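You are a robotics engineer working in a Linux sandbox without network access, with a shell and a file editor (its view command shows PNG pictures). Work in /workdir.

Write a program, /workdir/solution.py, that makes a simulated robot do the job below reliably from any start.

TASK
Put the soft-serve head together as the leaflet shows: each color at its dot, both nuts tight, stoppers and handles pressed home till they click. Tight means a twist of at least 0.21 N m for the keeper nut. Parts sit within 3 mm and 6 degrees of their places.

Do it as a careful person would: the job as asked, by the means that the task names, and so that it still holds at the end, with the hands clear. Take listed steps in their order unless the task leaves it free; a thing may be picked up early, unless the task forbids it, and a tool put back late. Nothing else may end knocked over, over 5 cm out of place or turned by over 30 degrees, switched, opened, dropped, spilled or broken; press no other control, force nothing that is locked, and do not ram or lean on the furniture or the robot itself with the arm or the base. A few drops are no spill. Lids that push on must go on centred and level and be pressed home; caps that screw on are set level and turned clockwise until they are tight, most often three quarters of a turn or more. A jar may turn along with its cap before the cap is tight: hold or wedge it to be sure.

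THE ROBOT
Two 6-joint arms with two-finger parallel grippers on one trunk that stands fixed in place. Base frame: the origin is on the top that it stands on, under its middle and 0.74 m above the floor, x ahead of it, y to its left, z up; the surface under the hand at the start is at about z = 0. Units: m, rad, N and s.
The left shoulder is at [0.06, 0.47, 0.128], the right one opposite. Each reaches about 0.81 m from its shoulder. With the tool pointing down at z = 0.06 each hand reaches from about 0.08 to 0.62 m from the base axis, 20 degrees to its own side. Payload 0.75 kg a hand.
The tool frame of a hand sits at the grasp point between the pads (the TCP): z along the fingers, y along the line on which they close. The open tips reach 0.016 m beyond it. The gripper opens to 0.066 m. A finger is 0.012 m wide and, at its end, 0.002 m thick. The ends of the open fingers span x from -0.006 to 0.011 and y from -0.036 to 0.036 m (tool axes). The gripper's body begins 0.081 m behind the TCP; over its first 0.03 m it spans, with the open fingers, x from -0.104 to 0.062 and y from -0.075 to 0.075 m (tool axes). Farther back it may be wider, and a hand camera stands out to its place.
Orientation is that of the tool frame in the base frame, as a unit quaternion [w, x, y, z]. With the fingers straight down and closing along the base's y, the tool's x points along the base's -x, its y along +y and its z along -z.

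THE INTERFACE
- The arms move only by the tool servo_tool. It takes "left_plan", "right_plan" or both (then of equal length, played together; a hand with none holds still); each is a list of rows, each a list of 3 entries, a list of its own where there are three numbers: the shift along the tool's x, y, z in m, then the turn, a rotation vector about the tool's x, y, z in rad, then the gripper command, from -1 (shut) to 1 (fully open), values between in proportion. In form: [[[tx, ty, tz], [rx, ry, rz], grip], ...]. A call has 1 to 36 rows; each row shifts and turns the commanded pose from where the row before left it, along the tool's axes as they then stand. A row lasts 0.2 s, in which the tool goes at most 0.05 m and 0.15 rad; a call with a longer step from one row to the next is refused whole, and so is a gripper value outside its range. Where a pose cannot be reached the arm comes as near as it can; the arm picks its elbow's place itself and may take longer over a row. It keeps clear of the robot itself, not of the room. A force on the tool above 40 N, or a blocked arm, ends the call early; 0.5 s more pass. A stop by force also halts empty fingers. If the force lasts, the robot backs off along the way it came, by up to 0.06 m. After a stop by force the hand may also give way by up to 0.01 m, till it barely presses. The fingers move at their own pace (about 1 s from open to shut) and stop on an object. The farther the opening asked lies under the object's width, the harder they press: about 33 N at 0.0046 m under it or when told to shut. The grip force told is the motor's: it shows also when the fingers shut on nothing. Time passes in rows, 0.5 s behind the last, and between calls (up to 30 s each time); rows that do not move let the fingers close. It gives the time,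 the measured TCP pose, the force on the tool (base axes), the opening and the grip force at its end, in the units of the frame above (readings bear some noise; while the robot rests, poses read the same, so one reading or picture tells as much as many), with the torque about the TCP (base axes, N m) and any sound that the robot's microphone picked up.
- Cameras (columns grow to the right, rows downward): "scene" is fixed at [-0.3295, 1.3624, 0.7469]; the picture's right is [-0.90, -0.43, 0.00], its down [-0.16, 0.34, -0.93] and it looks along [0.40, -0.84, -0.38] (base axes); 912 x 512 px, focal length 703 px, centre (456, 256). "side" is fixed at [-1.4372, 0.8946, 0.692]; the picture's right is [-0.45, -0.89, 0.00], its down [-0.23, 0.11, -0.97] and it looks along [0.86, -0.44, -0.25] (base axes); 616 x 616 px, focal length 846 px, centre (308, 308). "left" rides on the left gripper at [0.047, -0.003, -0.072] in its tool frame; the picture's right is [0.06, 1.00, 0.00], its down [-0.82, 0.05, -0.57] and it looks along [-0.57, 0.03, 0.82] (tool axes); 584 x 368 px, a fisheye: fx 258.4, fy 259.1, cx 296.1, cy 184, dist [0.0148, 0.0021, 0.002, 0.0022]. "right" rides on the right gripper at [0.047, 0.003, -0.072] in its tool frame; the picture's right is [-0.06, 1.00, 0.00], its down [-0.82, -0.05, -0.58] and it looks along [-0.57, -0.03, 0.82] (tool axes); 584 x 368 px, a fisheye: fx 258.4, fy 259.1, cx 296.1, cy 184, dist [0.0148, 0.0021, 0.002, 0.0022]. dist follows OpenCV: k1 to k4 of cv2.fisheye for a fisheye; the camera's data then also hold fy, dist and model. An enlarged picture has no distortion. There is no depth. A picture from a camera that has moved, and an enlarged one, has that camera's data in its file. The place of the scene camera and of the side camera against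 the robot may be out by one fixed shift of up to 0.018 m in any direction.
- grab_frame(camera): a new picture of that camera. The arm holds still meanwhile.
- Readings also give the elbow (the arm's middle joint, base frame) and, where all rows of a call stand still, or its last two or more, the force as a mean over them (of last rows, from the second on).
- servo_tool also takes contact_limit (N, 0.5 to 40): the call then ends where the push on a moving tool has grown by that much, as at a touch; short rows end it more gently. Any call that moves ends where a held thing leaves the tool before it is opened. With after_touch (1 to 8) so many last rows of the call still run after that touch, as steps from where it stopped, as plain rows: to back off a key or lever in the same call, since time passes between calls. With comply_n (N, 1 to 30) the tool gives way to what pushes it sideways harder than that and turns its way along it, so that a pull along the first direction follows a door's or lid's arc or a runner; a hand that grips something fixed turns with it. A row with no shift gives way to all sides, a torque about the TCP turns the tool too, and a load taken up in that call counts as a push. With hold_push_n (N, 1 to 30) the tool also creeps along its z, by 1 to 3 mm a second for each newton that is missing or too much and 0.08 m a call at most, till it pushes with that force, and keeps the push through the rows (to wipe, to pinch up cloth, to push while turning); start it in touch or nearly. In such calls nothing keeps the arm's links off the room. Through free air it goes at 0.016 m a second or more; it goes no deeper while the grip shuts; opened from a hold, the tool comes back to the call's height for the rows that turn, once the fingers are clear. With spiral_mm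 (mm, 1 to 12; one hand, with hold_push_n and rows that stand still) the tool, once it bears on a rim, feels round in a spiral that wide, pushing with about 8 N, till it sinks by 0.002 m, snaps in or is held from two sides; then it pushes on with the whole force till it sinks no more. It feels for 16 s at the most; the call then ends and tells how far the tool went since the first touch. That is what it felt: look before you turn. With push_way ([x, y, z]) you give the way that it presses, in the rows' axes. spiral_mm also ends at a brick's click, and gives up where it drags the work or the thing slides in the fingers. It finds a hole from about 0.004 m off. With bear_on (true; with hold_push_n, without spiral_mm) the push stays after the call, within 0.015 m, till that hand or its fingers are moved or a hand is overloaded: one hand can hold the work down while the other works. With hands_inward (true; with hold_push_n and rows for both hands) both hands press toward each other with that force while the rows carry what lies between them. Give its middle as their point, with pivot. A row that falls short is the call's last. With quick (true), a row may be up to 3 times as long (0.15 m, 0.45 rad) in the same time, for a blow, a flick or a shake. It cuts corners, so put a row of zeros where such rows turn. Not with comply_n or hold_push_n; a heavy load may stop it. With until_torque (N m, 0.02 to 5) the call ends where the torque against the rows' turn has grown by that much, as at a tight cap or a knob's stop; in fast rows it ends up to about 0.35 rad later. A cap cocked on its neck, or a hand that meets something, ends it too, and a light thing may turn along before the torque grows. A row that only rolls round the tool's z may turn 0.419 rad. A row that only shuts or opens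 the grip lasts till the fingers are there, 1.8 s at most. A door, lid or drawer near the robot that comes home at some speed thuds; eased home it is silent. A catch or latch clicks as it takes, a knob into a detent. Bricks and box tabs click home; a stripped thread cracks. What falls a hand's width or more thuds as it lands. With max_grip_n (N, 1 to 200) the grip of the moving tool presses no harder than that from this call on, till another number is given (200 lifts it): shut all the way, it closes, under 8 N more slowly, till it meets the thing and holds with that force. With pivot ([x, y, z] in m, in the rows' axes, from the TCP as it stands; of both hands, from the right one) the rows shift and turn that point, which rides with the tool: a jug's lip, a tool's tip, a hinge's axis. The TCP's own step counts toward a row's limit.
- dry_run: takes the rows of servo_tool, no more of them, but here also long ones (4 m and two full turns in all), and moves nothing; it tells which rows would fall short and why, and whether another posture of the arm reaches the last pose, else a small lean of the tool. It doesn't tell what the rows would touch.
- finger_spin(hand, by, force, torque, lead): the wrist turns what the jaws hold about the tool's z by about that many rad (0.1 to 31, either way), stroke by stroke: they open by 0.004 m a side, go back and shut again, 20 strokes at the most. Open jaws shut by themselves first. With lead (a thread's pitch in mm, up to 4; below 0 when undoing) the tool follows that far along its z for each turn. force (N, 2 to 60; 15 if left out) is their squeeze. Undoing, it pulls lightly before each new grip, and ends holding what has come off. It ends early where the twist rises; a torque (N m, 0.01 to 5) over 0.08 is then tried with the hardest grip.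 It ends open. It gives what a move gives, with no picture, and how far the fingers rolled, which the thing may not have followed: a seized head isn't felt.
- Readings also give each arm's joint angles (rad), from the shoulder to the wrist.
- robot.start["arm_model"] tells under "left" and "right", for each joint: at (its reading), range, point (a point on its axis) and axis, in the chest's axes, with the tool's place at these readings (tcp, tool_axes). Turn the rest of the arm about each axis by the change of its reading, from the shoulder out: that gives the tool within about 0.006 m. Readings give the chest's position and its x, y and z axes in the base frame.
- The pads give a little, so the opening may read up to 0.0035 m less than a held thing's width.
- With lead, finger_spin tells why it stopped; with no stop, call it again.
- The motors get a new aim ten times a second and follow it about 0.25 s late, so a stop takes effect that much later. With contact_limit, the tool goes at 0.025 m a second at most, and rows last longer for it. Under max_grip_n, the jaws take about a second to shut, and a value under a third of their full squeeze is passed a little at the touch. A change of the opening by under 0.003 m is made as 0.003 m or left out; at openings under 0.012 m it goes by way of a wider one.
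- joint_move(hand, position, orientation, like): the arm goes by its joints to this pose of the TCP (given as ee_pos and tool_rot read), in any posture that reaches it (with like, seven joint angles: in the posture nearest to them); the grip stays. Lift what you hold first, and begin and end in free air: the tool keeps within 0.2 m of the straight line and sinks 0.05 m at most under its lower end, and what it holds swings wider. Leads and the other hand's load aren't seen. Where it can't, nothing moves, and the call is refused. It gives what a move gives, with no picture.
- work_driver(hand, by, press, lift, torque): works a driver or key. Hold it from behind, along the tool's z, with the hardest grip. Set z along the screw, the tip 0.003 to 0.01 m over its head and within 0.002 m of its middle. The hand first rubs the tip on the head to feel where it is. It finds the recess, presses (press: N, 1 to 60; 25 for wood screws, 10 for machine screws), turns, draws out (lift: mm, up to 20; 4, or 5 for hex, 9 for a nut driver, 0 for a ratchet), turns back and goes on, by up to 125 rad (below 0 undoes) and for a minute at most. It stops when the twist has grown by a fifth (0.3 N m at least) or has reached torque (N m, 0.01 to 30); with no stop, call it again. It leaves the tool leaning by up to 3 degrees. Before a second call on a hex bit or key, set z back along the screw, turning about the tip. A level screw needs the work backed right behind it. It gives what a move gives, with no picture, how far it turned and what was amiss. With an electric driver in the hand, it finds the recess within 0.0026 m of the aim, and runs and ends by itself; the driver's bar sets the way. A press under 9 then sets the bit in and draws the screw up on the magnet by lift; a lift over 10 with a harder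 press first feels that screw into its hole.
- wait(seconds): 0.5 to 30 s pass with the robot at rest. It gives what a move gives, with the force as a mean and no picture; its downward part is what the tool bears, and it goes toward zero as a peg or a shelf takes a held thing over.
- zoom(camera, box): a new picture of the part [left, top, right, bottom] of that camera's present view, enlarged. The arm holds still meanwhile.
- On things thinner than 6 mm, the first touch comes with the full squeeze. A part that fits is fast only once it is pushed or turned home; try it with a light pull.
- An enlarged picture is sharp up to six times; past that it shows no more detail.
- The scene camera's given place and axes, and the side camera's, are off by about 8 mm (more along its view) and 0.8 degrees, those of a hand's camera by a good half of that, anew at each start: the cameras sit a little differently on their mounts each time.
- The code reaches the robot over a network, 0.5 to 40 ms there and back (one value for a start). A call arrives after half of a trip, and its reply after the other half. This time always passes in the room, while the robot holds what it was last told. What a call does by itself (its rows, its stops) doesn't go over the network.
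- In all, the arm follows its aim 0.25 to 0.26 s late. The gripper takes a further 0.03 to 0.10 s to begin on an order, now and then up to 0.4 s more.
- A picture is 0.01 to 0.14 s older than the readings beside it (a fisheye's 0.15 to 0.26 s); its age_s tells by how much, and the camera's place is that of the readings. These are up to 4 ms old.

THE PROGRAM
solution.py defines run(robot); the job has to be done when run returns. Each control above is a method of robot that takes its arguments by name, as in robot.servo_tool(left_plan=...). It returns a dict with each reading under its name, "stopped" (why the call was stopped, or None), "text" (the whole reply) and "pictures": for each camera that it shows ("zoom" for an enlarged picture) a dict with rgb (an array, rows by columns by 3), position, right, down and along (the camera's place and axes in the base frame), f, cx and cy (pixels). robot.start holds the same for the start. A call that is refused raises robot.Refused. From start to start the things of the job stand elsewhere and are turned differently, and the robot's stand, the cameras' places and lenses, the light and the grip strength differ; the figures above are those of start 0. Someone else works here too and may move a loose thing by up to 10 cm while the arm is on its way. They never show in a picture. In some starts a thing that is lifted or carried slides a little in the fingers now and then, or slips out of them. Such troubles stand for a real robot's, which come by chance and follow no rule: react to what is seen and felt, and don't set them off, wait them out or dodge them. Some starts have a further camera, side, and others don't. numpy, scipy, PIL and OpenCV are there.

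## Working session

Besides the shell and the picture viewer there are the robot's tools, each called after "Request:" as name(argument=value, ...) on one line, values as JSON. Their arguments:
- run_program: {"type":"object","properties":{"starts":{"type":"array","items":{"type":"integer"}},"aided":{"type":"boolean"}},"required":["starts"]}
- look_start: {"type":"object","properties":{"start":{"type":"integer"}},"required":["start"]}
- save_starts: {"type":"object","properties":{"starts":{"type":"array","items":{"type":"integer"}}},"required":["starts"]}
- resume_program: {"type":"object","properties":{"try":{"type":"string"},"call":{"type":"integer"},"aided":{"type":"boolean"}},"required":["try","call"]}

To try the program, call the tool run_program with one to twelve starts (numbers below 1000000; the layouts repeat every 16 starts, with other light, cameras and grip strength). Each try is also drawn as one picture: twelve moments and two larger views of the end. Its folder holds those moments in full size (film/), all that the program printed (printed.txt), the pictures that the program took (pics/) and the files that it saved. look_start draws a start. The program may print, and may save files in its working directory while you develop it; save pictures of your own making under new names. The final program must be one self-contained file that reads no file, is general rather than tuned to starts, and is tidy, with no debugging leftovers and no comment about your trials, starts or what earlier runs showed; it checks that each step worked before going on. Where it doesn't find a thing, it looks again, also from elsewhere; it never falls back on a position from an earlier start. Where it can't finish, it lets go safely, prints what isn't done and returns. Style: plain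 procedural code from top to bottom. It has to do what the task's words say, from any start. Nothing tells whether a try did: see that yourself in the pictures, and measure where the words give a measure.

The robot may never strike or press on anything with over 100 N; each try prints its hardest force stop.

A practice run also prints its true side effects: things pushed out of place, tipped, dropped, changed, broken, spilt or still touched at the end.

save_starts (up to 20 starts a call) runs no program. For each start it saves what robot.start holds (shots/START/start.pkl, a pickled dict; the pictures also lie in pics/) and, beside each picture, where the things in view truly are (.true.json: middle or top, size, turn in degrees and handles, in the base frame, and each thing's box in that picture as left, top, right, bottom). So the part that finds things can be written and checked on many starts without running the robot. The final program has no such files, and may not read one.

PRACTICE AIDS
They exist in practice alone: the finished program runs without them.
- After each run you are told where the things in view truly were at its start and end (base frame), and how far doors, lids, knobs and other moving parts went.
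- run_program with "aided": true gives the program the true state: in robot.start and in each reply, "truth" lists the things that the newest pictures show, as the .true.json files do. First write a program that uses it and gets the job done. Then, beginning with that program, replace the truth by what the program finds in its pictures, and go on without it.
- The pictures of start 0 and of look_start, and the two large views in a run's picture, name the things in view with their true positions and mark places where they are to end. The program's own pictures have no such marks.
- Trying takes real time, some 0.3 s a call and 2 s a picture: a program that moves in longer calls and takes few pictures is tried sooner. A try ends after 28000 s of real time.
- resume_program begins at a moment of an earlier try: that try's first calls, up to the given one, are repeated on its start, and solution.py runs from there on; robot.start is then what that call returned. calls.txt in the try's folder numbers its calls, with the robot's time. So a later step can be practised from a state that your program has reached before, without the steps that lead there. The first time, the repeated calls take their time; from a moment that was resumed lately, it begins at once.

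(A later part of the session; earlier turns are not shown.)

```bash
cd /workdir && cat src/20_motion.py src/30_camera.py
```

```text
# ---------------------------------------------------------------- moving

def note(reply):
    """Keeps the readings of a reply."""
    for hand, arm in arms.items():
        w, x, y, z = reply[hand + '_tool_rot']
        arm.read = frame(Rotation.from_quat([x, y, z, w]).as_matrix(), reply[hand + '_ee_pos'])
        arm.q = inverse(hand, arm.read)
        arm.width = reply[hand + '_width']
        arm.force = np.array(reply.get(hand + '_mean force', reply[hand + '_contact_force']))
        arm.torque = np.array(reply[hand + '_wrist_torque'])
    world.clicked |= any('snap' in line or 'click' in line for line in reply['text'].splitlines() if line.startswith('heard'))
    return reply


def tool(hand):
    return true_pose(hand, arms[hand].q)


def play(hand, poses, **options):
    """Sends the commanded pose through poses (as the motors read them), one row each; False if a torque limit ended it."""
    arm = arms[hand]
    for first in range(0, len(poses), 36):
        chunk = np.array([arm.command, *poses[first:first + 36]])
        grip = float(np.clip(2 * arm.opening / OPEN - 1, -1, 1))
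        rows = [[step[:3].tolist(), step[3:].tolist(), grip] for step in to_vector(inv(chunk[:-1]) @ chunk[1:])]
        reply = note(world.robot.servo_tool(**{hand + '_plan': rows}, **options))
        arm.command = arm.read if reply['stopped'] else chunk[-1]
        arm.astray |= bool(reply['stopped']) or 'out of reach' in reply['text']
        if reply['stopped'] and 'until_torque' in options and 'torque' in reply['stopped']:
            return False
        if reply['stopped'] or (arm.part is not None and arm.opening == 0 and not still_holds(hand)):
            raise Setback(reply['stopped'] or 'the part has slipped out')
    return True


def still_holds(hand):
    return arms[hand].width > 0.6 * arms[hand].held_width


def straight(start, end, step=0.04):
    shift, spin = end[:3, 3] - start[:3, 3], to_vector(inv(start) @ end)[3:]
    count = int(max(1, np.ceil(norm(shift) / step), np.ceil(norm(spin) / 0.14)))
    part = np.arange(1, count + 1)[:, None] / count
    return list(frame(start[:3, :3] @ turn(part * spin), start[:3, 3] + part * shift))


def joint_rows(hand, route):
    """Tool poses, a row apart, along straight lines in joint space."""
    rows = []
    for a, b in zip(route, route[1:]):
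        fine = forward(hand, np.linspace(a, b, 41))
        steps = to_vector(inv(fine[:-1]) @ fine[1:])
        cost = np.maximum(norm(steps[:, :3], axis=1) / 0.044, norm(steps[:, 3:], axis=1) / 0.135)
        along = np.r_[0, np.cumsum(cost + 1e-9)]
        part = np.interp(np.linspace(0, along[-1], int(along[-1]) + 2)[1:], along, np.linspace(0, 1, 41))
        rows += list(forward(hand, a + part[:, None] * (b - a)))
    return rows


def follow(hand, pose, step=0.03, rest=0):
    """Takes the tool along a straight line to a true pose, allowing for how far it now trails its command."""
    arm = arms[hand]
    end = forward(hand, joints_for(hand, pose) + inverse(hand, arm.command) - arm.q)
    play(hand, straight(arm.command, end, step) + [end] * rest)


def nudge(hand, by, step):
    play(hand, straight(arms[hand].command, shifted(arms[hand].command, by), step))


def rise(hand, height):
    """Lifts the tool straight up, as far as the arm reaches."""
    poses = shifted(tool(hand), np.linspace(height, 0, 12)[:, None] * Z)
    reached = np.flatnonzero(joint_room(joints_for(hand, poses)) > -0.06)
    follow(hand, poses[reached[0] if len(reached) else -1], step=0.012, rest=2)


def roll(hand, by, step, **options):
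    count = int(abs(by) / step) + 1
    return play(hand, arms[hand].command @ frame(about(Z, np.linspace(0, by, count + 1)[1:])), **options)


def set_fingers(hand, opening):
    arms[hand].opening = opening
    play(hand, [arms[hand].command])


def go_by_joints(hand, pose):
    """Takes an arm that is in free air to a pose, elbow up, whatever its posture and its last command are."""
    x, y, z, w = Rotation.from_matrix(pose[:3, :3]).as_quat().tolist()
    like = np.insert(inverse(hand, pose) * [-SIDE[hand], 1, 1, -SIDE[hand], 1, -SIDE[hand]], 2, 0.0)
    note(world.robot.joint_move(hand=hand, position=pose[:3, 3].tolist(), orientation=[w, x, y, z], like=like.tolist()))
    arms[hand].command, arms[hand].astray = pose, False


def swing(hand, route, rest=0):
    """Takes the arm through joint angles."""
    rows = joint_rows(hand, [inverse(hand, arms[hand].command), *route])
    arms[hand].parked = False
    play(hand, rows + rows[-1:] * rest)
    if np.abs(arms[hand].q - route[-1]).max() > 0.2:
        arms[hand].astray = True
        raise Setback('the arm fell short')


def carried_shape(hand):
    arm = arms[hand]
    shape = hand_balls(max(arm.width, arm.opening))
    shape = np.vstack([shape[:160].reshape(16, 5, 2, 4)[:, ::2].reshape(-1, 4), shape[160:]])
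    return shape if arm.part is None else np.vstack([shape, part_balls(arm.part.kind, arm.held)])


def find_route(hand, goal):
    """Joint angles to pass through to a goal, well clear of everything; None if there is no such way."""
    shape, solids = carried_shape(hand), obstacles(hand, arms[hand].part)
    ends = np.array([arms[hand].q, goal])
    ends_at, ends_clear = forward(hand, ends), clearance(hand, ends + arms[hand].errors[:6], shape, solids)

    def is_free(route):
        q = np.vstack([np.linspace(a, b, int(np.abs((b - a) * [60, 60, 45, 25, 25, 15]).max()) + 2) for a, b in zip(route, route[1:])])
        away = norm(forward(hand, q)[:, None, :3, 3] - ends_at[:, :3, 3], axis=2)
        wanted = np.minimum((np.minimum(ends_clear, 0.012) - 0.003 + 0.25 * away).min(1), 0.028)
        return joint_room(q[5:]).min(initial=1) > -0.05 and np.all(clearance(hand, q + arms[hand].errors[:6], shape, solids) > wanted)

    def raised(pose, height, inward):
        at = pose[:3, 3] + (shoulder(hand) - pose[:3, 3]) * [inward, inward, 0]
        return inverse(hand, frame(pose[:3, :3], [at[0], at[1], max(at[2], height)]))

    routes = [ends]
    for height, inward in zip(*grid((0.14, 0.22, 0.28, 0.34), (0, 0.1, 0.25))):
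        first, last = (raised(pose, height, inward) for pose in ends_at)
        routes += [[ends[0], first, goal], [ends[0], last, goal], [ends[0], first, last, goal]]
    for _ in range(60):
        first, last = (raised(pose, rng.uniform(0.1, 0.34), rng.uniform(-0.05, 0.1)) for pose in ends_at)
        routes.append([ends[0], first, (first + last) / 2 + rng.normal(size=6) * 0.3 - [0, 0.2, 0, 0, 0, 0], last, goal])
    return next((route[1:] for route in routes if is_free(route)), None)


def travel(hand, goal, rest=0):
    """Takes an arm to joint angles, with the other one out of the way."""
    if not arms[other_hand(hand)].parked:
        park(other_hand(hand))
    move_freely(hand, goal, rest)


def move_freely(hand, goal, rest=0):
    if arms[hand].astray:
        go_by_joints(hand, forward(hand, np.clip(arms[hand].q, JOINT_LOW, JOINT_HIGH)))
    route = find_route(hand, goal)
    if route is None:
        raise Setback('no free way for the arm')
    swing(hand, route, rest)


def park(hand):
    move_freely(hand, joints_for(hand, parking_pose(hand)))
    arms[hand].parked = True


# ---------------------------------------------------------------- pictures

def camera_mount(hand, errors=None):
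    errors = arms[hand].errors if errors is None else errors
    return arms[hand].mount @ from_vector(errors[9:15])


def camera(hand):
    return tool(hand) @ camera_mount(hand)


def camera_of(view):
    return true_pose(view.hand, view.q) @ camera_mount(view.hand)


def snap(hand, box=WIDE):
    """An undistorted picture of a part of a hand camera's view."""
    picture = world.robot.zoom(camera=hand, box=[float(edge) for edge in box])['pictures']['zoom']
    view = SimpleNamespace(hand=hand, q=arms[hand].q, width=arms[hand].width, rgb=picture['rgb'], f=picture['f'],
                           centre=np.array([picture['cx'], picture['cy']]) - 0.5)
    view.smooth = cv2.GaussianBlur(view.rgb.astype(np.float32), (0, 0), 0.8)
    view.camera = camera_of(view)
    return view


def snap_at(hand, points, margin):
    """An enlarged picture that holds these points and a margin (in m) around them."""
    lens = arms[hand].lens
    local = place(inv(camera(hand)), points)
    off_axis = np.arccos(unit(local)[:, 2:])
    pixels = np.array([lens['cx'], lens['cy']]) + lens['f'] * off_axis * unit(local[:, :2])
    pad = max(margin * lens['f'] / norm(local, axis=1).min(), 30)
    size = np.array(lens['rgb'].shape[1::-1])
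    low, high = np.clip(pixels.min(0) - pad, 0, size - 40), np.clip(pixels.max(0) + pad, 40, size)
    return snap(hand, [*low, *high])


def project(view, points, camera=None):
    camera = view.camera if camera is None else camera
    local = (points - camera[:3, 3]) @ camera[:3, :3]
    return view.centre + view.f * local[..., :2] / np.maximum(local[..., 2:], 1e-3)


def pixels_per_mm(view, point):
    return view.f / (1000 * max((point - view.camera[:3, 3]) @ view.camera[:3, 2], 0.03))


def rays(view, pixels):
    local = (np.asarray(pixels, float) - view.centre) / view.f
    return unit(np.concatenate([local, np.ones_like(local[..., :1])], -1)) @ view.camera[:3, :3].T


def on_level(view, pixels, height):
    way = rays(view, pixels)
    return view.camera[:3, 3] + way * (height - view.camera[2, 3]) / np.minimum(way[..., 2:], -1e-3)


def sample(image, pixels, outside=np.nan):
    """Interpolated values of a float image at a two-dimensional array of pixels."""
    pixels = np.clip(pixels, -9, 9999).astype(np.float32)
    return cv2.remap(image, pixels[..., 0], pixels[..., 1], cv2.INTER_LINEAR, borderValue=(outside,) * 3)


def edge_pixels(view, pose, points, tangents, outward):
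    """Where a thing's edge points show in a picture, and the outward normals there."""
    pixels, ahead, beyond = project(view, place(pose, [points, points + 1e-4 * tangents, points + 1e-4 * outward]))
    normals = unit(ahead - pixels)[:, ::-1] * [1, -1]
    return pixels, normals * np.where(((beyond - pixels) * normals).sum(1, keepdims=True) < 0, -1, 1)


def find_edges(view, pixels, normals, reach, signed):
    """The strongest edge within reach of each pixel along its normal; signed edges go from bright to dark."""
    steps = np.arange(-reach - 1.5, reach + 1.6, 0.5)
    profile = sample(view.smooth, pixels[:, None] + steps[:, None] * normals[:, None])
    change = np.nan_to_num(profile[:, :-4] - profile[:, 4:])
    strength = change.mean(2) if signed else norm(change, axis=2) / np.sqrt(3)
    best, each = strength[:, 1:-1].argmax(1) + 1, np.arange(len(pixels))
    before, peak, after = (strength[each, best + k] for k in (-1, 0, 1))
    offset = steps[2:-2][best] + 0.25 * np.clip((before - after) / (before - 2 * peak + after - 1e-6), -2, 2)
    return pixels + offset[:, None] * normals, (peak > 7) & (peak >= before) & (peak >= after)


def fit_outline(views, outline, pose, spread, reaches, signed=False):
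    """Moves a pose till its outline lies on the pictures' edges. Also gives the share of points that found an edge.

    outline(view, pose) gives points, tangents and outward normals in the thing's own frame, and spread is how far
    each of the six coordinates may be off. Every picture but the last may be out by a fraction of a millimetre.
    """
    slack = [0.5 * pixels_per_mm(view, pose[:3, 3]) for view in views[:-1]] + [1e-3]
    start, pull = pose, 1 / np.square(np.r_[spread, np.repeat(slack, 2)])
    step = np.zeros(len(pull))
    for reach in reaches:
        found, count = [], 0
        for k, view in enumerate(views):
            points, tangents, outward = outline(view, pose)
            pixels, normals = edge_pixels(view, pose, points, tangents, outward)
            keep = np.all((pixels > 2) & (pixels < len(view.rgb) - 3), axis=1)
            if keep.any():
                edges, good = find_edges(view, pixels[keep] + step[6 + 2 * k:8 + 2 * k], normals[keep], reach, signed)
                found.append((k, points[keep][good], edges[good], normals[keep][good]))
                count += keep.sum()

        def misses(step):
            moved = start @ from_vector(step[:6])
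            return np.concatenate([np.zeros(0)] + [
                ((project(views[k], place(moved, points)) + step[6 + 2 * k:8 + 2 * k] - edges) * normals).sum(1)
                for k, points, edges, normals in found])

        for _ in range(4):
            miss = misses(step)
            slope = np.stack([(misses(step + 1e-6 * way) - miss) / 1e-6 for way in np.eye(len(step))], 1)
            weight = 1 / (1 + (miss / (0.2 * reach)) ** 2) / (0.5 * reach) ** 2
            step = step - np.linalg.solve(slope.T * weight @ slope + np.diag(pull), slope.T @ (weight * miss) + pull * step)
        pose = start @ from_vector(step[:6])
    return pose, (np.abs(misses(step)) < 0.4 * reaches[-1]).sum() / max(count, 20)


def circle_outline(centre, radius, count):
    """A level circle whose normals point to its middle."""
    angle = np.arange(count) * 2 * np.pi / count
    radial = np.stack([np.cos(angle), np.sin(angle), 0 * angle], 1)
    return np.stack([centre + radius * radial, np.cross(Z, radial), -radial])


def line_outline(start, end, outward, count):
    points = np.array(start) + np.linspace(0.04, 0.96, count)[:, None] * np.subtract(end, start)
    return np.stack(np.broadcast_arrays(points, unit(np.subtract(end, start)), outward))


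# ---------------------------------------------------------------- the head, and calibration on it

def head_outline(view, pose):
    pieces = [circle_outline([0, y, HEAD_TOP], 0.0144, 30) for y in BORES]
    pieces += [circle_outline([x, y, LEDGE_TOP], 0.0063, 16) for x, y in PORTS]
    for side in (1, -1):
        y = 0.112 * side
        pieces += [line_outline([-0.028, y, HEAD_TOP], [0.028, y, HEAD_TOP], side * Y, 12),
                   line_outline([0.033, y, LEDGE_TOP], [0.066, y, LEDGE_TOP], side * Y, 8)]
    for x, z in ((-0.028, HEAD_TOP), (0.028, HEAD_TOP), (0.066, LEDGE_TOP)):
        pieces.append(line_outline([x, -0.112, z], [x, 0.112, z], np.sign(x) * X, 30))
    return np.concatenate(pieces, 1)


def match_head(view):
    """The head's rough pose, from a template of its white top with the dark bores."""
    cell = 0.002
    x, y = np.meshgrid(np.arange(0.05, 0.68, cell), np.arange(-0.42, 0.42, cell), indexing='ij')
    top = sample(view.smooth.min(2), project(view, np.stack([x, y, 0 * x + HEAD_TOP], -1)), 100.0)
    a, b = np.meshgrid(*[np.arange(-65, 66) * cell] * 2, indexing='ij')
    best = (-1, None)
    for yaw in np.radians(np.arange(-45, 46, 3)):
        u, v = a * np.cos(yaw) + b * np.sin(yaw), b * np.cos(yaw) - a * np.sin(yaw)
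        holes = np.any([np.hypot(u, v - y) < 0.0144 for y in BORES], 0)
        white = (np.abs(u - 0.019) < 0.047) & (np.abs(v) < 0.112) & ~holes
        template = np.zeros(a.shape)
        for region, weight in ((white, 1), (holes, -0.6), ((np.abs(u - 0.025) < 0.053) & (np.abs(v) < 0.124) & ~white & ~holes, -0.4)):
            template[region] = weight / region.sum()
        score = cv2.filter2D(top, -1, template.astype(np.float32))
        at = np.unravel_index(score.argmax(), score.shape)
        if score[at] > best[0]:
            best = (score[at], upright(x[at], y[at], 0, yaw))
    return best[1]


def sight_head(view, guesses):
    """Measures the head's pose in a picture and keeps it for the calibration."""
    spread = [0.03] * 3 + [0.1] * 3
    pose, share = max((fit_outline([view], head_outline, guess, spread, (10, 7, 5, 3, 2, 2), signed=True)
                       for guess in guesses), key=lambda fit: fit[1])
    if share < 0.55:
        return False
    world.sightings.append((view.hand, view.q, inv(view.camera) @ pose))
    return True


def calibrate():
    """Finds the head's pose and both arms' errors that explain all sightings of the head."""
    def unpack(x):
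        return upright(x[0], x[1], 0, x[2]), dict(zip(SIDE, x[3:].reshape(2, -1) * ERROR_SIZE))

    def misses(x):
        head, errors = unpack(x)
        out = [x[3:]]
        for hand in SIDE:
            mine = [sighting for sighting in world.sightings if sighting[0] == hand]
            if mine:
                q, seen = np.array([s[1] for s in mine]), np.array([s[2] for s in mine])
                top = frame(at=HEAD_TOP * Z)
                miss = to_vector(inv(head @ top) @ true_pose(hand, q, errors[hand]) @ camera_mount(hand, errors[hand]) @ seen @ top)
                out.append((miss / [0.0003, 0.0003, 0.0004, 0.003, 0.003, 0.0015]).ravel())
        return np.concatenate(out)

    yaw = np.arctan2(world.head[1, 0], world.head[0, 0])
    start = np.r_[world.head[:2, 3], yaw, np.concatenate([arms[hand].errors / ERROR_SIZE for hand in SIDE])]
    world.head, errors = unpack(least_squares(misses, start, loss='soft_l1', f_scale=2.0, x_scale='jac').x)
    for hand in SIDE:
        arms[hand].errors = errors[hand]


def viewing_poses(target, distance, heading, lean, roll):
    """Tool poses whose camera has the target in the free part of its view."""
    rot = hand_pose(np.zeros(3), heading, lean)[..., :3, :3] @ about(Z, roll)
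    sight = rot @ unit(np.array([-0.15, 0, 1]))
    return frame(rot, target - np.asarray(distance)[..., None] * sight - rot @ [0.047, 0, -0.072])


def heading_to(hand, point):
    away = np.asarray(point)[:2] - shoulder(hand)[:2]
    return np.arctan2(away[1], away[0])


def learn_arm(hand):
    """Looks at the head from very different postures, to learn where the tool and its camera really are."""
    greys = [np.full((1, 3), 128.0)]
    for distance, aside, lean, roll in ((0.33, 0.0, 0.6, 0.0), (0.24, -0.5, 0.45, 1.2), (0.22, 0.0, 0.35, 2.5),
                                        (0.22, 0.7, 0.7, 1.0), (0.20, 0.0, 0.3, -0.2), (0.22, -0.7, 0.7, -1.0),
                                        (0.23, 0.0, 0.4, -2.5), (0.30, 0.4, 0.9, -0.9)):
        target = spot(world.head, [0.015, 0, HEAD_TOP])
        poses = viewing_poses(target, distance, heading_to(hand, target) + aside, lean + np.arange(0, 0.5, 0.05), roll)
        q = joints_for(hand, poses)
        usable = np.flatnonzero((joint_room(q) > 0.05) & (poses[:, 2, 3] > 0.205))
        if len(usable):
            swing(hand, [q[usable[0]]], rest=2)
            view = snap(hand)
            pixels = view.smooth[:300:6, ::6].reshape(-1, 3)
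            greys.append(pixels[(pixels.min(1) > 60) & (pixels.max(1) < 235) & (pixels.min(1) > 0.7 * pixels.max(1))])
            known = sum(sighting[0] == hand for sighting in world.sightings) > 3
            if (known and sight_head(view, [world.head])) or sight_head(view, [match_head(view), world.head]):
                calibrate()
    greys = np.vstack(greys)
    arms[hand].grey = np.median(greys / greys.mean(1, keepdims=True), 0).astype(np.float32)
    return sum(sighting[0] == hand for sighting in world.sightings) >= 4


def begin(robot):
    world.robot, world.sightings, world.head = robot, [], upright(0.34, 0.02)
    world.fixtures, world.parts, world.empty, world.unsearched, world.clicked = {}, [], [], [], False
    for hand in SIDE:
        arms[hand] = SimpleNamespace(errors=np.zeros(len(ERROR_SIZE)), opening=OPEN, lens=robot.start['pictures'][hand],
                                     part=None, held=None, parked=False, astray=False)
    note(robot.start)
    for arm in arms.values():
        axes = np.array([arm.lens[key] for key in ('right', 'down', 'along')]).T
        arm.mount = inv(arm.read) @ frame(Rotation.from_matrix(axes).as_matrix(), arm.lens['position'])
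        arm.command = arm.read
```

```bash
cd /workdir && cat src/40_measuring.py src/45_finding.py
```

```text
# ---------------------------------------------------------------- measuring parts

def blur(image, sigma):
    return cv2.GaussianBlur(image, (0, 0), sigma)


def tint_map(view, tint, scale):
    """How much each pixel looks like a tint; scale is the picture's pixels per millimetre."""
    rgb = view.smooth / (255 * arms[view.hand].grey)
    hue, saturation, value = cv2.split(cv2.cvtColor(rgb, cv2.COLOR_RGB2HSV))
    plain = np.clip(2.5 - saturation / 0.12, 0, 1)
    if tint in COLOURS:
        low, high, least, most = COLOURS[tint]
        hue = (hue + 90) % 360 - 90
        return (np.clip(np.minimum(hue - low, high - hue) / 5 + 0.5, 0, 1) * (value > 0.06)
                * np.clip(np.minimum(saturation - least, most - saturation) / 0.1 + 0.5, 0, 1))
    if tint == 'white':
        return np.clip(1.5 * np.log(rgb.min(2) + 0.1), -1.3, 0) + 1
    if tint in ('black', 'hole'):
        return np.maximum(-np.log(value + 0.02) - 0.6, 0)
    disc = cv2.getStructuringElement(cv2.MORPH_ELLIPSE, (2 * int(1.3 * scale + 1) + 1,) * 2)
    wire = np.minimum(3 * cv2.morphologyEx(np.log(rgb.min(2) + 0.1), cv2.MORPH_TOPHAT, disc), 1) * plain
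    if tint == 'wire':
        return blur(wire, 0.3 * scale) - 0.6 * blur(wire, 2 * scale)
    return np.minimum(4 * blur(wire, 1.5 * scale), 1)


def round_outline(kind, eye):
    """The edges of a round part that show from an eye in its frame: points, tangents, outward normals and bands."""
    z, r = profile_of(kind)
    tints = [corner[2] for corner in PROFILES[kind]]
    along = unit(np.stack([np.diff(r), np.diff(z)], 1))
    far, bearing = np.hypot(eye[0], eye[1]), np.arctan2(eye[1], eye[0])
    pieces = []

    def add(angle, radius, height, tangent, outward, band):
        out = np.stack([np.cos(bearing + angle), np.sin(bearing + angle), 0 * angle], 1)
        radius, lobe = np.reshape(radius, (-1, 1)), 8 * (bearing + angle[:, None])
        wave = 0.037 * (kind == 'nut') * (radius > 0.013)
        tangents = np.cross(Z, out) - 8 * wave * np.sin(lobe) * out if tangent is None else tangent[0] * out + tangent[1] * Z
        pieces.append(np.hstack([radius * (1 + wave * np.cos(lobe)) * out + np.reshape(height, (-1, 1)) * Z, tangents,
                                 outward[0] * out + outward[1] * Z, np.full((len(angle), 1), band)]))

    for k in range(1, len(z) - 1):
        angle = np.linspace(0, 2 * np.pi, int(r[k] * 4000), endpoint=False)
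        below, above = (along[j, 1] * (far * np.cos(angle) - r[k]) - along[j, 0] * (eye[2] - z[k]) > 0 for j in (k - 1, k))
        marked = tints[k] != tints[k - 1] or along[k] @ along[k - 1] < 0.5
        upper = TINT_RANK.index(tints[k]) >= TINT_RANK.index(tints[k - 1])
        add(angle[below & (~above | (marked and not upper))], r[k], z[k], None, along[k - 1], k - 1)
        add(angle[above & (~below | (marked and upper))], r[k], z[k], None, -along[k], k)
        cosine = (r[k] + along[k, 0] * (eye[2] - z[k]) / max(along[k, 1], 1e-6)) / far
        if abs(cosine) < 1 and along[k, 1] > 0.3:
            count = int((z[k + 1] - z[k]) / 0.0022)
            share, side = grid((np.arange(count) + 0.5) / max(count, 1), [-1, 1])
            add(side * np.arccos(cosine), r[k] + share * (r[k + 1] - r[k]), z[k] + share * (z[k + 1] - z[k]), along[k],
                along[k, ::-1] * [1, -1], k)
    edges = np.vstack(pieces)
    path = edges[:, :3] + np.geomspace(0.001, 0.07, 14)[:, None, None] * unit(eye - edges[:, :3])
    hidden = np.hypot(path[..., 0], path[..., 1]) < np.interp(path[..., 2], z, r, 0, 0) - 0.0002
    edges = edges[~hidden.any(0)]
    return edges[:, :3], edges[:, 3:6], edges[:, 6:9], edges[:, 9].astype(int)


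def eye_in(view, pose):
    return spot(inv(pose), view.camera[:3, 3])


def helix():
    """The middle line of a spring's wire."""
    turns = np.linspace(0, 5, 120)
    height = np.interp(turns, [0, 1, 4, 5], [0.0012, 0.00345, 0.02555, 0.0278])
    return np.stack([0.0098 * np.cos(2 * np.pi * turns), 0.0098 * np.sin(2 * np.pi * turns), height], 1)


def outline_likeness(views, part, near, around=()):
    """A function that tells how well the tints on either side of a part's outline suit a pose, for many shifts of it."""
    names = [part.colour if corner[2] == 'own' else corner[2] for corner in PROFILES[part.kind]]
    scales = [pixels_per_mm(view, near) for view in views]
    tints = [{name: blur(tint_map(view, name, scale), 0.6 * scale) for name in set(names) - {'metal', ''}}
             for view, scale in zip(views, scales)]

    def likeness(pose, shifts):
        total, centre = np.zeros(len(shifts)), spot(pose, length(part.kind) / 2 * Z)
        for view, scale, maps in zip(views, scales, tints):
            points, tangents, outward, bands = round_outline(part.kind, eye_in(view, pose))
            pixels, normals = edge_pixels(view, pose, points, tangents, outward)
            pixels = pixels + (project(view, centre + shifts) - project(view, centre))[:, None]
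            used = np.isin(np.take(names, bands), list(maps)) & in_sight(view.camera[:3, 3], place(pose, points), around)
            for name in set(np.take(names, bands[used])):
                mine = used & (np.take(names, bands) == name)
                inside, outside = (sample(maps[name], pixels[:, mine] + way * scale * normals[mine]) for way in (-1.3, 1.3))
                suits = np.nan_to_num(np.clip(inside - outside, -0.2, 0.6) + 0.15 * np.minimum(inside, 1))
                total += suits.sum(1) * (3 if name == 'hole' else 1) / max(used.sum(), 20)
        return total / len(views)
    return likeness


def wire_likeness(views, near):
    """The same for a spring, from the bright line along its wire."""
    maps = [tint_map(view, 'wire', pixels_per_mm(view, near)) for view in views]

    def likeness(pose, shifts):
        points = place(pose, helix()) + shifts[:, None]
        return np.mean([sample(wire, project(view, points), 0.0).mean(1) for view, wire in zip(views, maps)], 0)
    return likeness


def climb(likeness, kind, pose, reach, swing, rounds=4, tries=10):
    """Tries random shifts and turns about the part's middle, ever smaller; gives the best likeness and its pose."""
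    half = frame(at=length(kind) / 2 * Z)
    best = (-np.inf, pose)
    for size in 0.6 ** np.arange(rounds):
        for rotvec in np.vstack([np.zeros(3), size * rng.normal(size=(tries, 3)) * swing]):
            turned = best[1] @ half @ frame(turn(rotvec)) @ inv(half)
            shifts = np.vstack([np.zeros(3), size * reach * rng.normal(size=(60, 3))])
            scores = likeness(turned, shifts)
            if scores.max() > best[0]:
                best = (scores.max(), shifted(turned, shifts[scores.argmax()]))
    return best


def resting_poses(kind):
    """The ways a round part can rest on a level top, each with its middle over the origin."""
    z, r = profile_of(kind)
    half = length(kind) / 2
    poses = [frame()] + [frame(about(X, np.pi), 2 * half * Z)] * (kind in ('nut', 'stopper', 'handle'))
    tilts = {'nut': (0.5, np.pi / 2), 'handle': (1.52,), 'spring': (0.3, np.pi / 2)}.get(kind, (np.pi / 2,))
    for tilt, yaw in zip(*grid(tilts, np.arange(0, 2 * np.pi, np.pi / 10))):
        rot = about(Z, yaw) @ about(Y, tilt)
        poses.append(frame(rot, -half * rot[:, 2] * [1, 1, 0] - np.min(z * np.cos(tilt) - r * np.sin(tilt)) * Z))
    return poses


def best_first(found):
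    return sorted(found, key=lambda item: -item[0])


def rough_poses(likeness, kind, near):
    """Resting poses near a place on the table or a board, each with its likeness; the first stands upright."""
    found = []
    for pose in resting_poses(kind):
        pose = shifted(pose, [near[0], near[1], 0.003])
        for reach, count, heights in ((0.0175, 8 if found else 18, (-0.003, 0.005)), (0.003, 5, (-0.002, 0, 0.002))):
            shifts = np.stack(grid(*[np.linspace(-reach, reach, count)] * 2, heights), 1)
            scores = likeness(pose, shifts)
            pose = shifted(pose, shifts[scores.argmax()])
        found.append((scores.max(), pose))
    return found


def fit_round(views, kind, pose, spread, reaches, around=()):
    """Fits a round part's outline, turning it about its middle; spread is in m and rad, the reaches in mm."""
    half = length(kind) / 2 * Z

    def outline(view, centred):
        points, tangents, outward, _ = round_outline(kind, eye_in(view, centred) + half)
        seen = in_sight(view.camera[:3, 3], place(centred, points - half), around)
        return points[seen] - half, tangents[seen], outward[seen]

    scale = np.mean([pixels_per_mm(view, spot(pose, half)) for view in views])
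    reaches = [max(1.5, round(2 * reach * scale) / 2) for reach in reaches]
    spins, free = ((0, 0.26, 0.52), 0.3) if kind == 'nut' else ((0,), 1e-4)
    centred, share = max((fit_outline(views, outline, pose @ upright(*half, spin), [spread[0]] * 3 + [spread[1]] * 2 + [free], reaches)
                          for spin in spins), key=lambda fit: fit[1])
    return centred @ frame(at=-half), share


def fit_spring(likeness, poses):
    """Fits the wire to rough poses of a spring, in which its turn about its own axis is unknown."""
    shifts = np.stack(grid(*[np.linspace(-0.0036, 0.0036, 7)] * 2, (-0.0015, 0, 0.0015)), 1)
    found = []
    for pose in poses:
        for spin in np.arange(0, 2 * np.pi, np.pi / 4):
            scores = likeness(pose @ frame(about(Z, spin)), shifts)
            found.append((scores.max(), shifted(pose @ frame(about(Z, spin)), shifts[scores.argmax()])))
    found = [climb(likeness, 'spring', pose, 0.001, [0.07, 0.07, 0.3]) for _, pose in best_first(found)[:8]]
    found += [climb(likeness, 'spring', best_first(found)[0][1] @ frame(about(Z, 2 * np.pi * part), 0.0074 * part * Z), 0.001, [0.07, 0.07, 0.3])
              for part in (-1, -0.5, -0.25, 0.25, 0.5, 1)]
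    return climb(likeness, 'spring', best_first(found)[0][1], 0.0005, [0.03, 0.03, 0.2])


def measure_round(views, part, near):
    """The likeness and pose of a round part that rests near a place."""
    likeness = outline_likeness(views, part, near)
    standing, *others = rough_poses(likeness, part.kind, near)
    poses = [pose for _, pose in [standing] + best_first(others)]
    if part.kind == 'spring':
        return fit_spring(wire_likeness(views, near), poses[:24])
    around = [solid for solid in fixed_solids() if gap(solid, near) < 0.08]
    found = []
    for pose, swing in zip(poses, (0, 0.15, 0.15, 0.15)):
        pose = climb(likeness, part.kind, pose, 0.002, [swing, swing, 0], rounds=5)[1]
        pose, share = fit_round(views, part.kind, pose, (0.004, 0.15), (2, 1.5, 1, 0.6, 0.5), around)
        found.append((likeness(pose, np.zeros((1, 3)))[0] + 0.4 * share + 0.03 * (pose[2, 2] > 0.997), pose))
    return best_first(found)[0]


def bar_outline(view, pose):
    """The top face of the bar, with its five holes."""
    pieces = [circle_outline([0, y, 0.008], 0.0072, 20) for y in BORES] + [circle_outline([0, y, 0.008], 0.0049, 14) for y in STUDS]
    for side in (1, -1):
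        pieces += [line_outline([0.015 * side, -0.112, 0.008], [0.015 * side, 0.112, 0.008], side * X, 36),
                   line_outline([-0.011, 0.112 * side, 0.008], [0.011, 0.112 * side, 0.008], side * Y, 6)]
    return np.concatenate(pieces, 1)


def fit_bar(views, pose, spread, reaches):
    scale = np.mean([pixels_per_mm(view, pose[:3, 3]) for view in views])
    return fit_outline(views, bar_outline, pose, spread, [max(1.5, round(2 * reach * scale) / 2) for reach in reaches])


# ---------------------------------------------------------------- finding things on the table

def open_pixels(view, solids):
    """Ones where a picture shows neither the fingers nor any of these solids."""
    clouds = [place(true_pose(view.hand, view.q), finger) for finger in finger_points(view.width - 0.006)]
    mask = np.ones(view.rgb.shape[:2], np.float32)
    for cloud in clouds + [skin(solid) for solid in solids + arm_solids(view.hand, view.q)[:1]]:
        cloud = cloud[(cloud - view.camera[:3, 3]) @ view.camera[:3, 2] > 0.02]
        if len(cloud) > 2:
            cv2.fillConvexPoly(mask, cv2.convexHull(project(view, cloud).astype(np.int32)), 0)
    return cv2.erode(mask, np.ones((3, 3)))


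def flatten(view, image, height):
    """A picture laid out on the table's cells at a height."""
    corner = np.array([TABLE_X[0, 0], TABLE_Y[0, 0], height]) - view.camera[:3, 3]
    lens = np.array([[view.f, 0, view.centre[0]], [0, view.f, view.centre[1]], [0, 0, 1]])
    to_pixels = lens @ view.camera[:3, :3].T @ np.stack([CELL * Y, CELL * X, corner], 1)
    return cv2.warpPerspective(image, to_pixels, TABLE_X.shape[::-1], flags=cv2.INTER_LINEAR | cv2.WARP_INVERSE_MAP)


def edge_directions(image):
    """The direction of edges, doubled so that it doesn't matter which side is the brighter."""
    down, across = np.gradient(image)
    return np.dstack([down ** 2 - across ** 2, 2 * down * across]) / (down ** 2 + across ** 2 + 0.04 ** 2)[..., None]


def table_map(views, tint, height, solids):
    """A tint, or the edges, for each cell of the table at a height: the mean of the pictures, and how well it was seen."""
    total, weights = 0, 0.03
    for view in views:
        coarse = np.dstack(np.meshgrid(*[np.linspace(0, len(view.rgb), 30)] * 2))
        steepness = cv2.resize(np.maximum(-rays(view, coarse)[..., 2], 0).astype(np.float32) ** 4, view.rgb.shape[1::-1])
        weight = flatten(view, steepness * open_pixels(view, solids), height)[..., None]
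        if tint == 'edges':
            layers = edge_directions(np.log(flatten(view, view.smooth, height).mean(2) + 20))
        else:
            layers = flatten(view, tint_map(view, tint, 0.8), height)[..., None]
        total, weights = total + weight * layers, weights + weight
    return total / weights, weights


def match(layers, template, size, widest_yaw, allowed=True):
    """The score and level pose at which template(u, v, yaw) suits a table map best."""
    a, b = np.meshgrid(*[np.arange(-int(size / CELL), int(size / CELL) + 1) * CELL] * 2, indexing='ij')

    def best_at(yaw):
        kernels = np.atleast_3d(template(a * np.cos(yaw) + b * np.sin(yaw), b * np.cos(yaw) - a * np.sin(yaw), yaw))
        score = sum(cv2.filter2D(layers[..., k], -1, kernels[..., k].astype(np.float32), borderType=cv2.BORDER_CONSTANT)
                    for k in range(layers.shape[2])) * allowed
        at = np.unravel_index(score.argmax(), score.shape)
        return score[at], yaw, upright(TABLE_X[at], TABLE_Y[at], 0, yaw)

    rough = best_first(map(best_at, np.arange(-widest_yaw, widest_yaw, 0.06)))[0][1]
    return best_first(map(best_at, rough + np.arange(-2, 3) * 0.015))[0][::2]


def contrast(inside, around):
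    return inside / inside.sum() - (around & ~inside) / (around & ~inside).sum()


def find_fixtures(views):
    """Finds the leaflet, by its lower edge, and the two boards."""
    solids = head_solids() + robot_solids()
    white, weights = table_map(views, 'white', 0.0, solids)
    white = np.clip(white - np.median(white[weights > 0.3]), -0.1, 1) * (weights > 0.06)
    score, pose = match(white, lambda u, v, yaw: contrast((np.abs(u - 0.01) < 0.01) & (np.abs(v) < 0.21), (np.abs(u) < 0.02) & (np.abs(v) < 0.245)),
                        0.25, 0.5, TABLE_X > world.head[0, 3] + 0.08)
    if score > 0.08:
        world.fixtures['leaflet'] = leaflet_solids(pose)
    world.dbg = [(score, pose)]
    green = table_map(views, 'green', BOARD_TOP, solids)[0]
    for hand, (half, _) in BOARDS.items():
        score, pose = match(green, lambda u, v, yaw: contrast((np.abs(u) < 0.085) & (np.abs(v) < half), (np.abs(u) < 0.1) & (np.abs(v) < half + 0.015)),
                            0.155, 0.8, SIDE[hand] * (TABLE_Y - world.head[1, 3]) > 0)
        if score > 0.4:
            world.fixtures[hand] = board_solids(hand, pose)
        world.dbg.append((score, pose))


def bar_template(u, v, yaw):
    """Edge directions along the bar's sides and round its holes."""
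    sides = np.exp(-((np.abs(u) - 0.015) / CELL) ** 2) * (np.abs(v) < 0.11) - np.exp(-((np.abs(v) - 0.112) / CELL) ** 2) * (np.abs(u) < 0.012)
    holes = sum(np.exp(-((np.hypot(u, v - y) - r) / CELL) ** 2 + 2j * np.arctan2(v - y, u))
                for y, r in zip(BORES + STUDS, (0.0072,) * 3 + (0.0049,) * 2))
    doubled = (sides / np.abs(sides).sum() + 2 * holes / np.abs(holes).sum()) * np.exp(2j * yaw) / 3
    return np.dstack([doubled.real, doubled.imag])


def bar_candidates(views):
    """Poses of the bar on its rest, on a board and on the table, the likeliest first."""
    solids = head_solids() + robot_solids() + world.fixtures.get('leaflet', [])
    found = []
    for height in (BAR_REST, 0.0):
        score, pose = match(table_map(views, 'edges', height + 0.008, solids)[0], bar_template, 0.12, np.pi / 2)
        found.append((score, shifted(pose, height * Z)))
    world.dbg += [f[0] for f in found]
    return [pose for _, pose in best_first(found)]


def candidates(views, part, count):
    """Places on the table that look like a round part, the likeliest first."""
    solids = head_solids() + robot_solids() + world.fixtures.get('leaflet', []) + loose_solids(part)
    size = {'valve': 0.008, 'handle': 0.01, 'spring': 0.007}.get(part.kind, 0.006)
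    heights = {'valve': (0.068, 0.014), 'handle': (0.018, 0.06)}.get(part.kind, (0.016,))
    found = []
    for height in heights:
        heat = table_map(views, part.colour, height, solids)[0][..., 0]
        if part.kind == 'nut':
            heat = cv2.morphologyEx(np.minimum(heat, 1), cv2.MORPH_OPEN, np.ones((7, 7)))
        heat = blur(heat, 0.8 * size / CELL)
        ring = [np.roll(heat, np.round(4 * size / CELL * np.array([np.cos(a), np.sin(a)])).astype(int), (0, 1)) for a in np.arange(12) * np.pi / 6]
        heat = (heat - np.sort(ring, 0)[-5:].mean(0)) * np.where((TABLE_X < 0.6) & (np.abs(TABLE_Y) < 0.59), 1, 0.3)
        for _ in range(count):
            at = np.unravel_index(heat.argmax(), heat.shape)
            found.append((heat[at] * (1 if height == heights[0] else 0.6), np.array([TABLE_X[at], TABLE_Y[at], height])))
            heat[np.hypot(TABLE_X - TABLE_X[at], TABLE_Y - TABLE_Y[at]) < 3.5 * size] = 0
    world.dbg += [round(float(f[0]), 2) for f in best_first(found)]
    return [near for score, near in best_first(found)[:count] if score > 0.03]
```

```bash
cd /workdir && cat src/50_looking.py src/60_planning.py
```

```text
# ---------------------------------------------------------------- looking for parts

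def nearer_hand(point):
    return 'left' if point[1] > 0 else 'right'


def go_and_look(hand, points, distance, liking, but=None):
    """Takes a hand's camera to where it sees points unhidden; liking(ways from them to the camera) rates the places."""
    target = points.mean(0)
    scale, aside, lean, roll = grid((1, 1.3), np.arange(-np.pi, np.pi, np.pi / 8), (0.05, 0.25, 0.45, 0.65, 0.85), (0, -0.9, 0.9, -1.8, 1.8))
    poses = viewing_poses(target, scale * distance, heading_to(hand, target) + aside, lean, roll)
    q, eyes = joints_for(hand, poses), spot(poses, camera_mount(hand)[:3, 3])
    cost = 0.1 * np.abs(q - arms[hand].q).max(1) + 0.08 * np.abs(q[:, 3]) + 0.6 * scale - liking(unit(eyes - target))
    usable = np.flatnonzero((joint_room(q) > 0.08) & (q[:, 4] > 0.5))
    usable = usable[np.argsort(cost[usable])]
    screens = [solid for solid in fixed_solids() + loose_solids(but) if gap(solid, target) < 0.25]
    usable = usable[clearance(hand, q[usable] + arms[hand].errors[:6], carried_shape(hand), obstacles(hand)) > 0.025][:150]
    hidden = 1 - in_sight(eyes[usable, None], points[None], screens).mean(1)
    for k in usable[np.argsort(cost[usable] + 3 * hidden)][:5]:
        if find_route(hand, q[k]) is not None:
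            return travel(hand, q[k], rest=2)
    raise Setback('no place to look from')


def close_ups(hand, points, but=None):
    """Two enlarged pictures of some points, from well apart."""
    views, target = [], points.mean(0)

    def liking(ways):
        apart = [np.minimum(np.arccos(ways @ unit(view.camera[:3, 3] - target)), 0.85) for view in views]
        return 2 * sum(apart) - np.abs(np.arccos(ways[:, 2]) - 0.55)

    for _ in range(2):
        go_and_look(hand, points, 0.2 + np.ptp(points, axis=0).max() / 2, liking, but)
        views.append(snap_at(hand, points, 0.025))
    return views


def survey(hand, places):
    """Wide pictures of places on the table, from as nearly above as may be."""
    views = []
    for x, y in places:
        go_and_look(hand, np.array([[x, y, 0.01]]), 0.38, lambda ways: -1.5 * np.arccos(ways[:, 2]))
        views.append(snap(hand))
    return views


def survey_table():
    places = ((0.2, 0.02), (0.14, 0.24), (0.28, 0.42), (0.46, 0.42), (0.36, 0.24), (0.48, 0.17), (0.44, 0.0))
    return [view for hand in sorted(SIDE, key=lambda hand: arms[hand].parked) for view in survey(hand, np.array(places) * [1, SIDE[hand]])]


def around(near, kind):
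    """Points that mark out the room which a part may take up near a place."""
    reach = {'valve': 0.012, 'handle': 0.025}.get(kind, 0.013)
    points = near + reach * np.array([X, -X, Y, -Y])
    return np.vstack([points, near + [0, 0, {'valve': 0.06, 'handle': 0.02}.get(kind, 0.0)]]) if near[2] < 0.2 else points


def settled(kind, pose):
    """A pose, lifted or lowered onto the table or a board if it is within the measuring error of one."""
    z, r = (np.zeros(1), np.zeros(1)) if kind == 'bar' else profile_of(kind)
    lowest = pose[2, 3] + np.min(z * pose[2, 2] - r * np.hypot(*pose[:2, 2]))
    levels = np.array([0, BAR_REST] if kind == 'bar' else [0, BOARD_TOP]) - lowest
    lift = levels[np.abs(levels).argmin()]
    return shifted(pose, lift * Z) if abs(lift) < 0.0035 else pose


def examine(part, near):
    """Looks closely at a place (for the bar, a pose) and keeps the part's pose if it is there."""
    if part.kind == 'bar':
        views = close_ups(nearer_hand(near[:3, 3]), place(near, [[0, y, 0.01] for y in STUDS + BORES]), part)
        pose, score = fit_bar(views, near, [0.005] * 3 + [0.05] * 3, (4, 3, 2, 1.2, 0.8, 0.8))
    else:
        views = close_ups(nearer_hand(near), around(near, part.kind), part)
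        score, pose = measure_round(views, part, near)
    taken = any(other is not part and other.pose is not None and other.kind == part.kind
                and norm(middle(other) - spot(pose, length(part.kind) / 2 * Z)) < 0.013 for other in world.parts)
    log('examine', part.kind, part.colour, f'{score:.2f}', to_vector(pose), taken)
    if score < LEAST_LIKENESS[part.kind] or taken:
        return False
    part.pose, part.placed = settled(part.kind, pose), False
    return True


def search(part, views):
    """Examines the places where wide pictures seem to show a part, till it is found."""
    part.pose, world.dbg = None, []
    places = bar_candidates(views) if part.kind == 'bar' else candidates(views, part, 6)
    log('candidates', part.kind, world.dbg[:6])
    for near in places:
        key = (part.kind, part.colour, near[:3, 3] if part.kind == 'bar' else near)
        if not any(key[:2] == seen[:2] and norm(key[2] - seen[2]) < 0.012 for seen in world.empty):
            try:
                if examine(part, near):
                    return True
            except Setback as setback:
                log('   ', setback)
            world.empty.append(key)
    return False


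def read_dots():
    """The colour of the dot under each bore."""
    dots = place(world.head, [[-0.029, y, 0.0887] for y in BORES])
    scores = np.zeros((3, 3))
    for hand in sorted(SIDE, key=lambda hand: arms[hand].parked):
        go_and_look(hand, dots, 0.24, lambda ways: 2 * np.minimum(-ways @ world.head[:3, 0], 0.6))
        view = snap_at(hand, dots, 0.02)
        scale = pixels_per_mm(view, dots[1])
        scores += [sample(blur(tint_map(view, colour, scale), scale), project(view, dots)[None], 0.0)[0] for colour in FLAVOURS]
        order = max(permutations(range(3)), key=lambda order: scores[order, range(3)].sum())
        log('dots', scores.round(2).tolist())
        if np.sort(scores[order, range(3)])[1] > 0.5:
            return [FLAVOURS[k] for k in order]
    raise Setback('the dots cannot be read')


# ---------------------------------------------------------------- choosing grasps

def grasps_of(kind):
    """Ways to hold a part: the tool's pose in the part's frame, the width, and a cost.

    The angle between the fingers and the part's axis is positive where the camera is on the side of its foot.
    """
    found = []
    for angle, tip in zip(*grid(np.radians(GRASP_ANGLES[kind]), (0.005, 0.009, 0.014))):
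        height = GRASP_HEIGHT[kind]
        width = 0.03 if kind == 'bar' else 2 * np.interp(height, *profile_of(kind)) + 0.001 * (kind == 'nut')
        found.append((hand_pose(height * Z, np.pi / 2 * (kind == 'bar'), angle) @ frame(at=(-0.003 * (kind != 'nut'), 0, tip - 0.016)), width, 25 * (0.014 - tip)))
    if kind in ('spring', 'stopper', 'nut'):
        for angle in (-np.pi / 2, np.pi / 2):
            pose = frame(about(X, angle), length(kind) / 2 * Z) @ frame(at=(-0.003, 0, -0.011))
            found.append((pose, length(kind), 1.5))
    return [SimpleNamespace(pose=pose, width=width, cost=cost) for pose, width, cost in found]


def spins_for(kind, pose, grasp):
    """Turns about a part's own axis at which a grasp is worth trying."""
    if kind == 'bar':
        return np.array([0, np.pi])
    if abs(pose[2, 2]) > 0.6:
        return np.arange(0, 2 * np.pi, np.pi / 18)
    down, fingers = -pose[2, :3], grasp.pose[:3, 2]
    straight_down = np.arctan2(down[1], down[0]) - np.arctan2(fingers[1], fingers[0])
    return straight_down + (np.array([0, -0.2, 0.2]) if abs(grasp.pose[2, 1]) < 0.5 else np.arange(-0.75, 0.8, 0.25))


def postures(hand, kind, poses, grasp, solids, rise, spare=0.005):
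    """For each of a part's poses, the cost and tool pose of the best way to have it in a grasp, coming from above."""
    spins = [spins_for(kind, pose, grasp) for pose in poses]
    owner = np.repeat(np.arange(len(poses)), [len(spin) for spin in spins])
    tools = np.array(poses)[owner] @ frame(about(Z, np.concatenate(spins))) @ grasp.pose
    lean = np.arccos(np.clip(-tools[:, 2, 2], -1, 1))
    q = joints_for(hand, tools)
    room = np.minimum(joint_room(q), joint_room(joints_for(hand, shifted(tools, rise * Z))))
    cost = np.full(len(tools), np.inf)
    good = np.flatnonzero((lean < 1.15) & (room > 0))
    if len(good):
        clear = clearance(hand, q[good] + arms[hand].errors[:6], hand_balls(grasp.width + 2 * spare), solids)
        cost[good] = (0.5 * lean[good] ** 2 + 2 * np.maximum(0.3 - room[good], 0) + 0.15 * np.abs(q[good, 3])
                      + 0.7 * np.maximum(0.8 - q[good, 4], 0) + np.where(clear > 0.001, 200 * np.maximum(0.005 - clear, 0), np.inf))
    best = [np.flatnonzero(owner == k)[cost[owner == k].argmin()] for k in range(len(poses))]
    return cost[best], tools[best]


def resting_places(part):
    """Poses in which a part may be laid down for a new grasp."""
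    spots = np.stack(grid(np.arange(0.1, 0.52, 0.02), np.arange(-0.5, 0.51, 0.02), [0.01]), 1)
    free = np.min([gap(solid, spots) for solid in obstacles('left', part)], 0)
    free[np.hypot(spots[:, 0] - 0.06, np.abs(spots[:, 1]) - 0.47) < 0.2] = 0
    chosen = []
    while free.max() > length(part.kind) / 2 + 0.02 and len(chosen) < 14:
        chosen.append((spots[free.argmax()] * [1, 1, 0], 20 * max(0.06 - free.max(), 0)))
        free[norm(spots - spots[free.argmax()], axis=1) < 0.1] = 0
    poses = [pose for pose in resting_poses(part.kind) if abs(pose[2, 2]) < 0.1][::2] + [frame()] * (part.kind in ('nut', 'spring'))
    return [shifted(pose, at) for at, _ in chosen for pose in poses], np.repeat([cost for _, cost in chosen], len(poses))


def either_way(part, pose):
    """A spring is the same either way up."""
    return [pose] + [pose @ frame(about(X, np.pi), length('spring') * Z)] * (part.kind == 'spring')


def plan_move(part, goal):
    """The cheapest next move that brings a part to its goal: straight there, or to a resting place for a new grasp."""
    solids = {hand: obstacles(hand, part) for hand in SIDE}
    options = []
    for hand, grasp in product(SIDE, grasps_of(part.kind)):
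        starts = either_way(part, part.pose)
        costs, tools = postures(hand, part.kind, starts, grasp, solids[hand], LIFT[part.kind])
        costs += [2 * sum(hand == tried and norm((pose - tool) * [1, 1, 1, 12]) < 0.35 for tried, pose in part.failed) for tool in tools]
        end = postures(hand, part.kind, [goal.pose], grasp, solids[hand], goal.rise, 0.003)[0][0] if hand in goal.hands else np.inf
        end += goal.liking(grasp)
        options.append(SimpleNamespace(hand=hand, grasp=grasp, start=starts[costs.argmin()], tool=tools[costs.argmin()],
                                       pick=costs.min() + grasp.cost, end=end, rest=None))
    best = min(options, key=lambda option: option.pick + option.end)
    best.cost = best.pick + best.end
    places, place_costs = resting_places(part) if best.cost > 2.0 and part.kind != 'bar' else ([], [])
    if len(places):
        there = lambda option: postures(option.hand, part.kind, places, option.grasp, solids[option.hand], 0.04)[0]
        enders, pickers = (sorted(options, key=key)[:12] for key in (lambda o: o.end + o.grasp.cost, lambda o: o.pick))
        onward = np.min([there(option) + option.grasp.cost + option.end for option in enders], 0)
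        for option in pickers:
            costs = option.pick + there(option) + place_costs + np.minimum(onward, 9) + 0.3
            if costs.min() < best.cost:
                best = SimpleNamespace(**{**vars(option), 'cost': costs.min(), 'rest': places[costs.argmin()]})
    if not np.isfinite(best.cost):
        raise Setback('no grasp can be found')
    return best


def goal_at(kind, x, y):
    """Where a part is to go, given in the head's frame, and which grasps suit that."""
    def liking(grasp):
        along = -grasp.pose[2, 2]
        if abs(grasp.pose[2, 1]) > 0.5 or along < (0.999 if kind == 'nut' else 0.45):
            return np.inf
        return (0.25 if kind in ('spring', 'bar') else 1.0) * (grasp.pose[2, 0] > 0.05)

    return SimpleNamespace(pose=world.head @ frame(at=(x, y, SEAT[kind])), hands=tuple(SIDE), rise=MOUTH[kind] - SEAT[kind] + 0.015, liking=liking)
```

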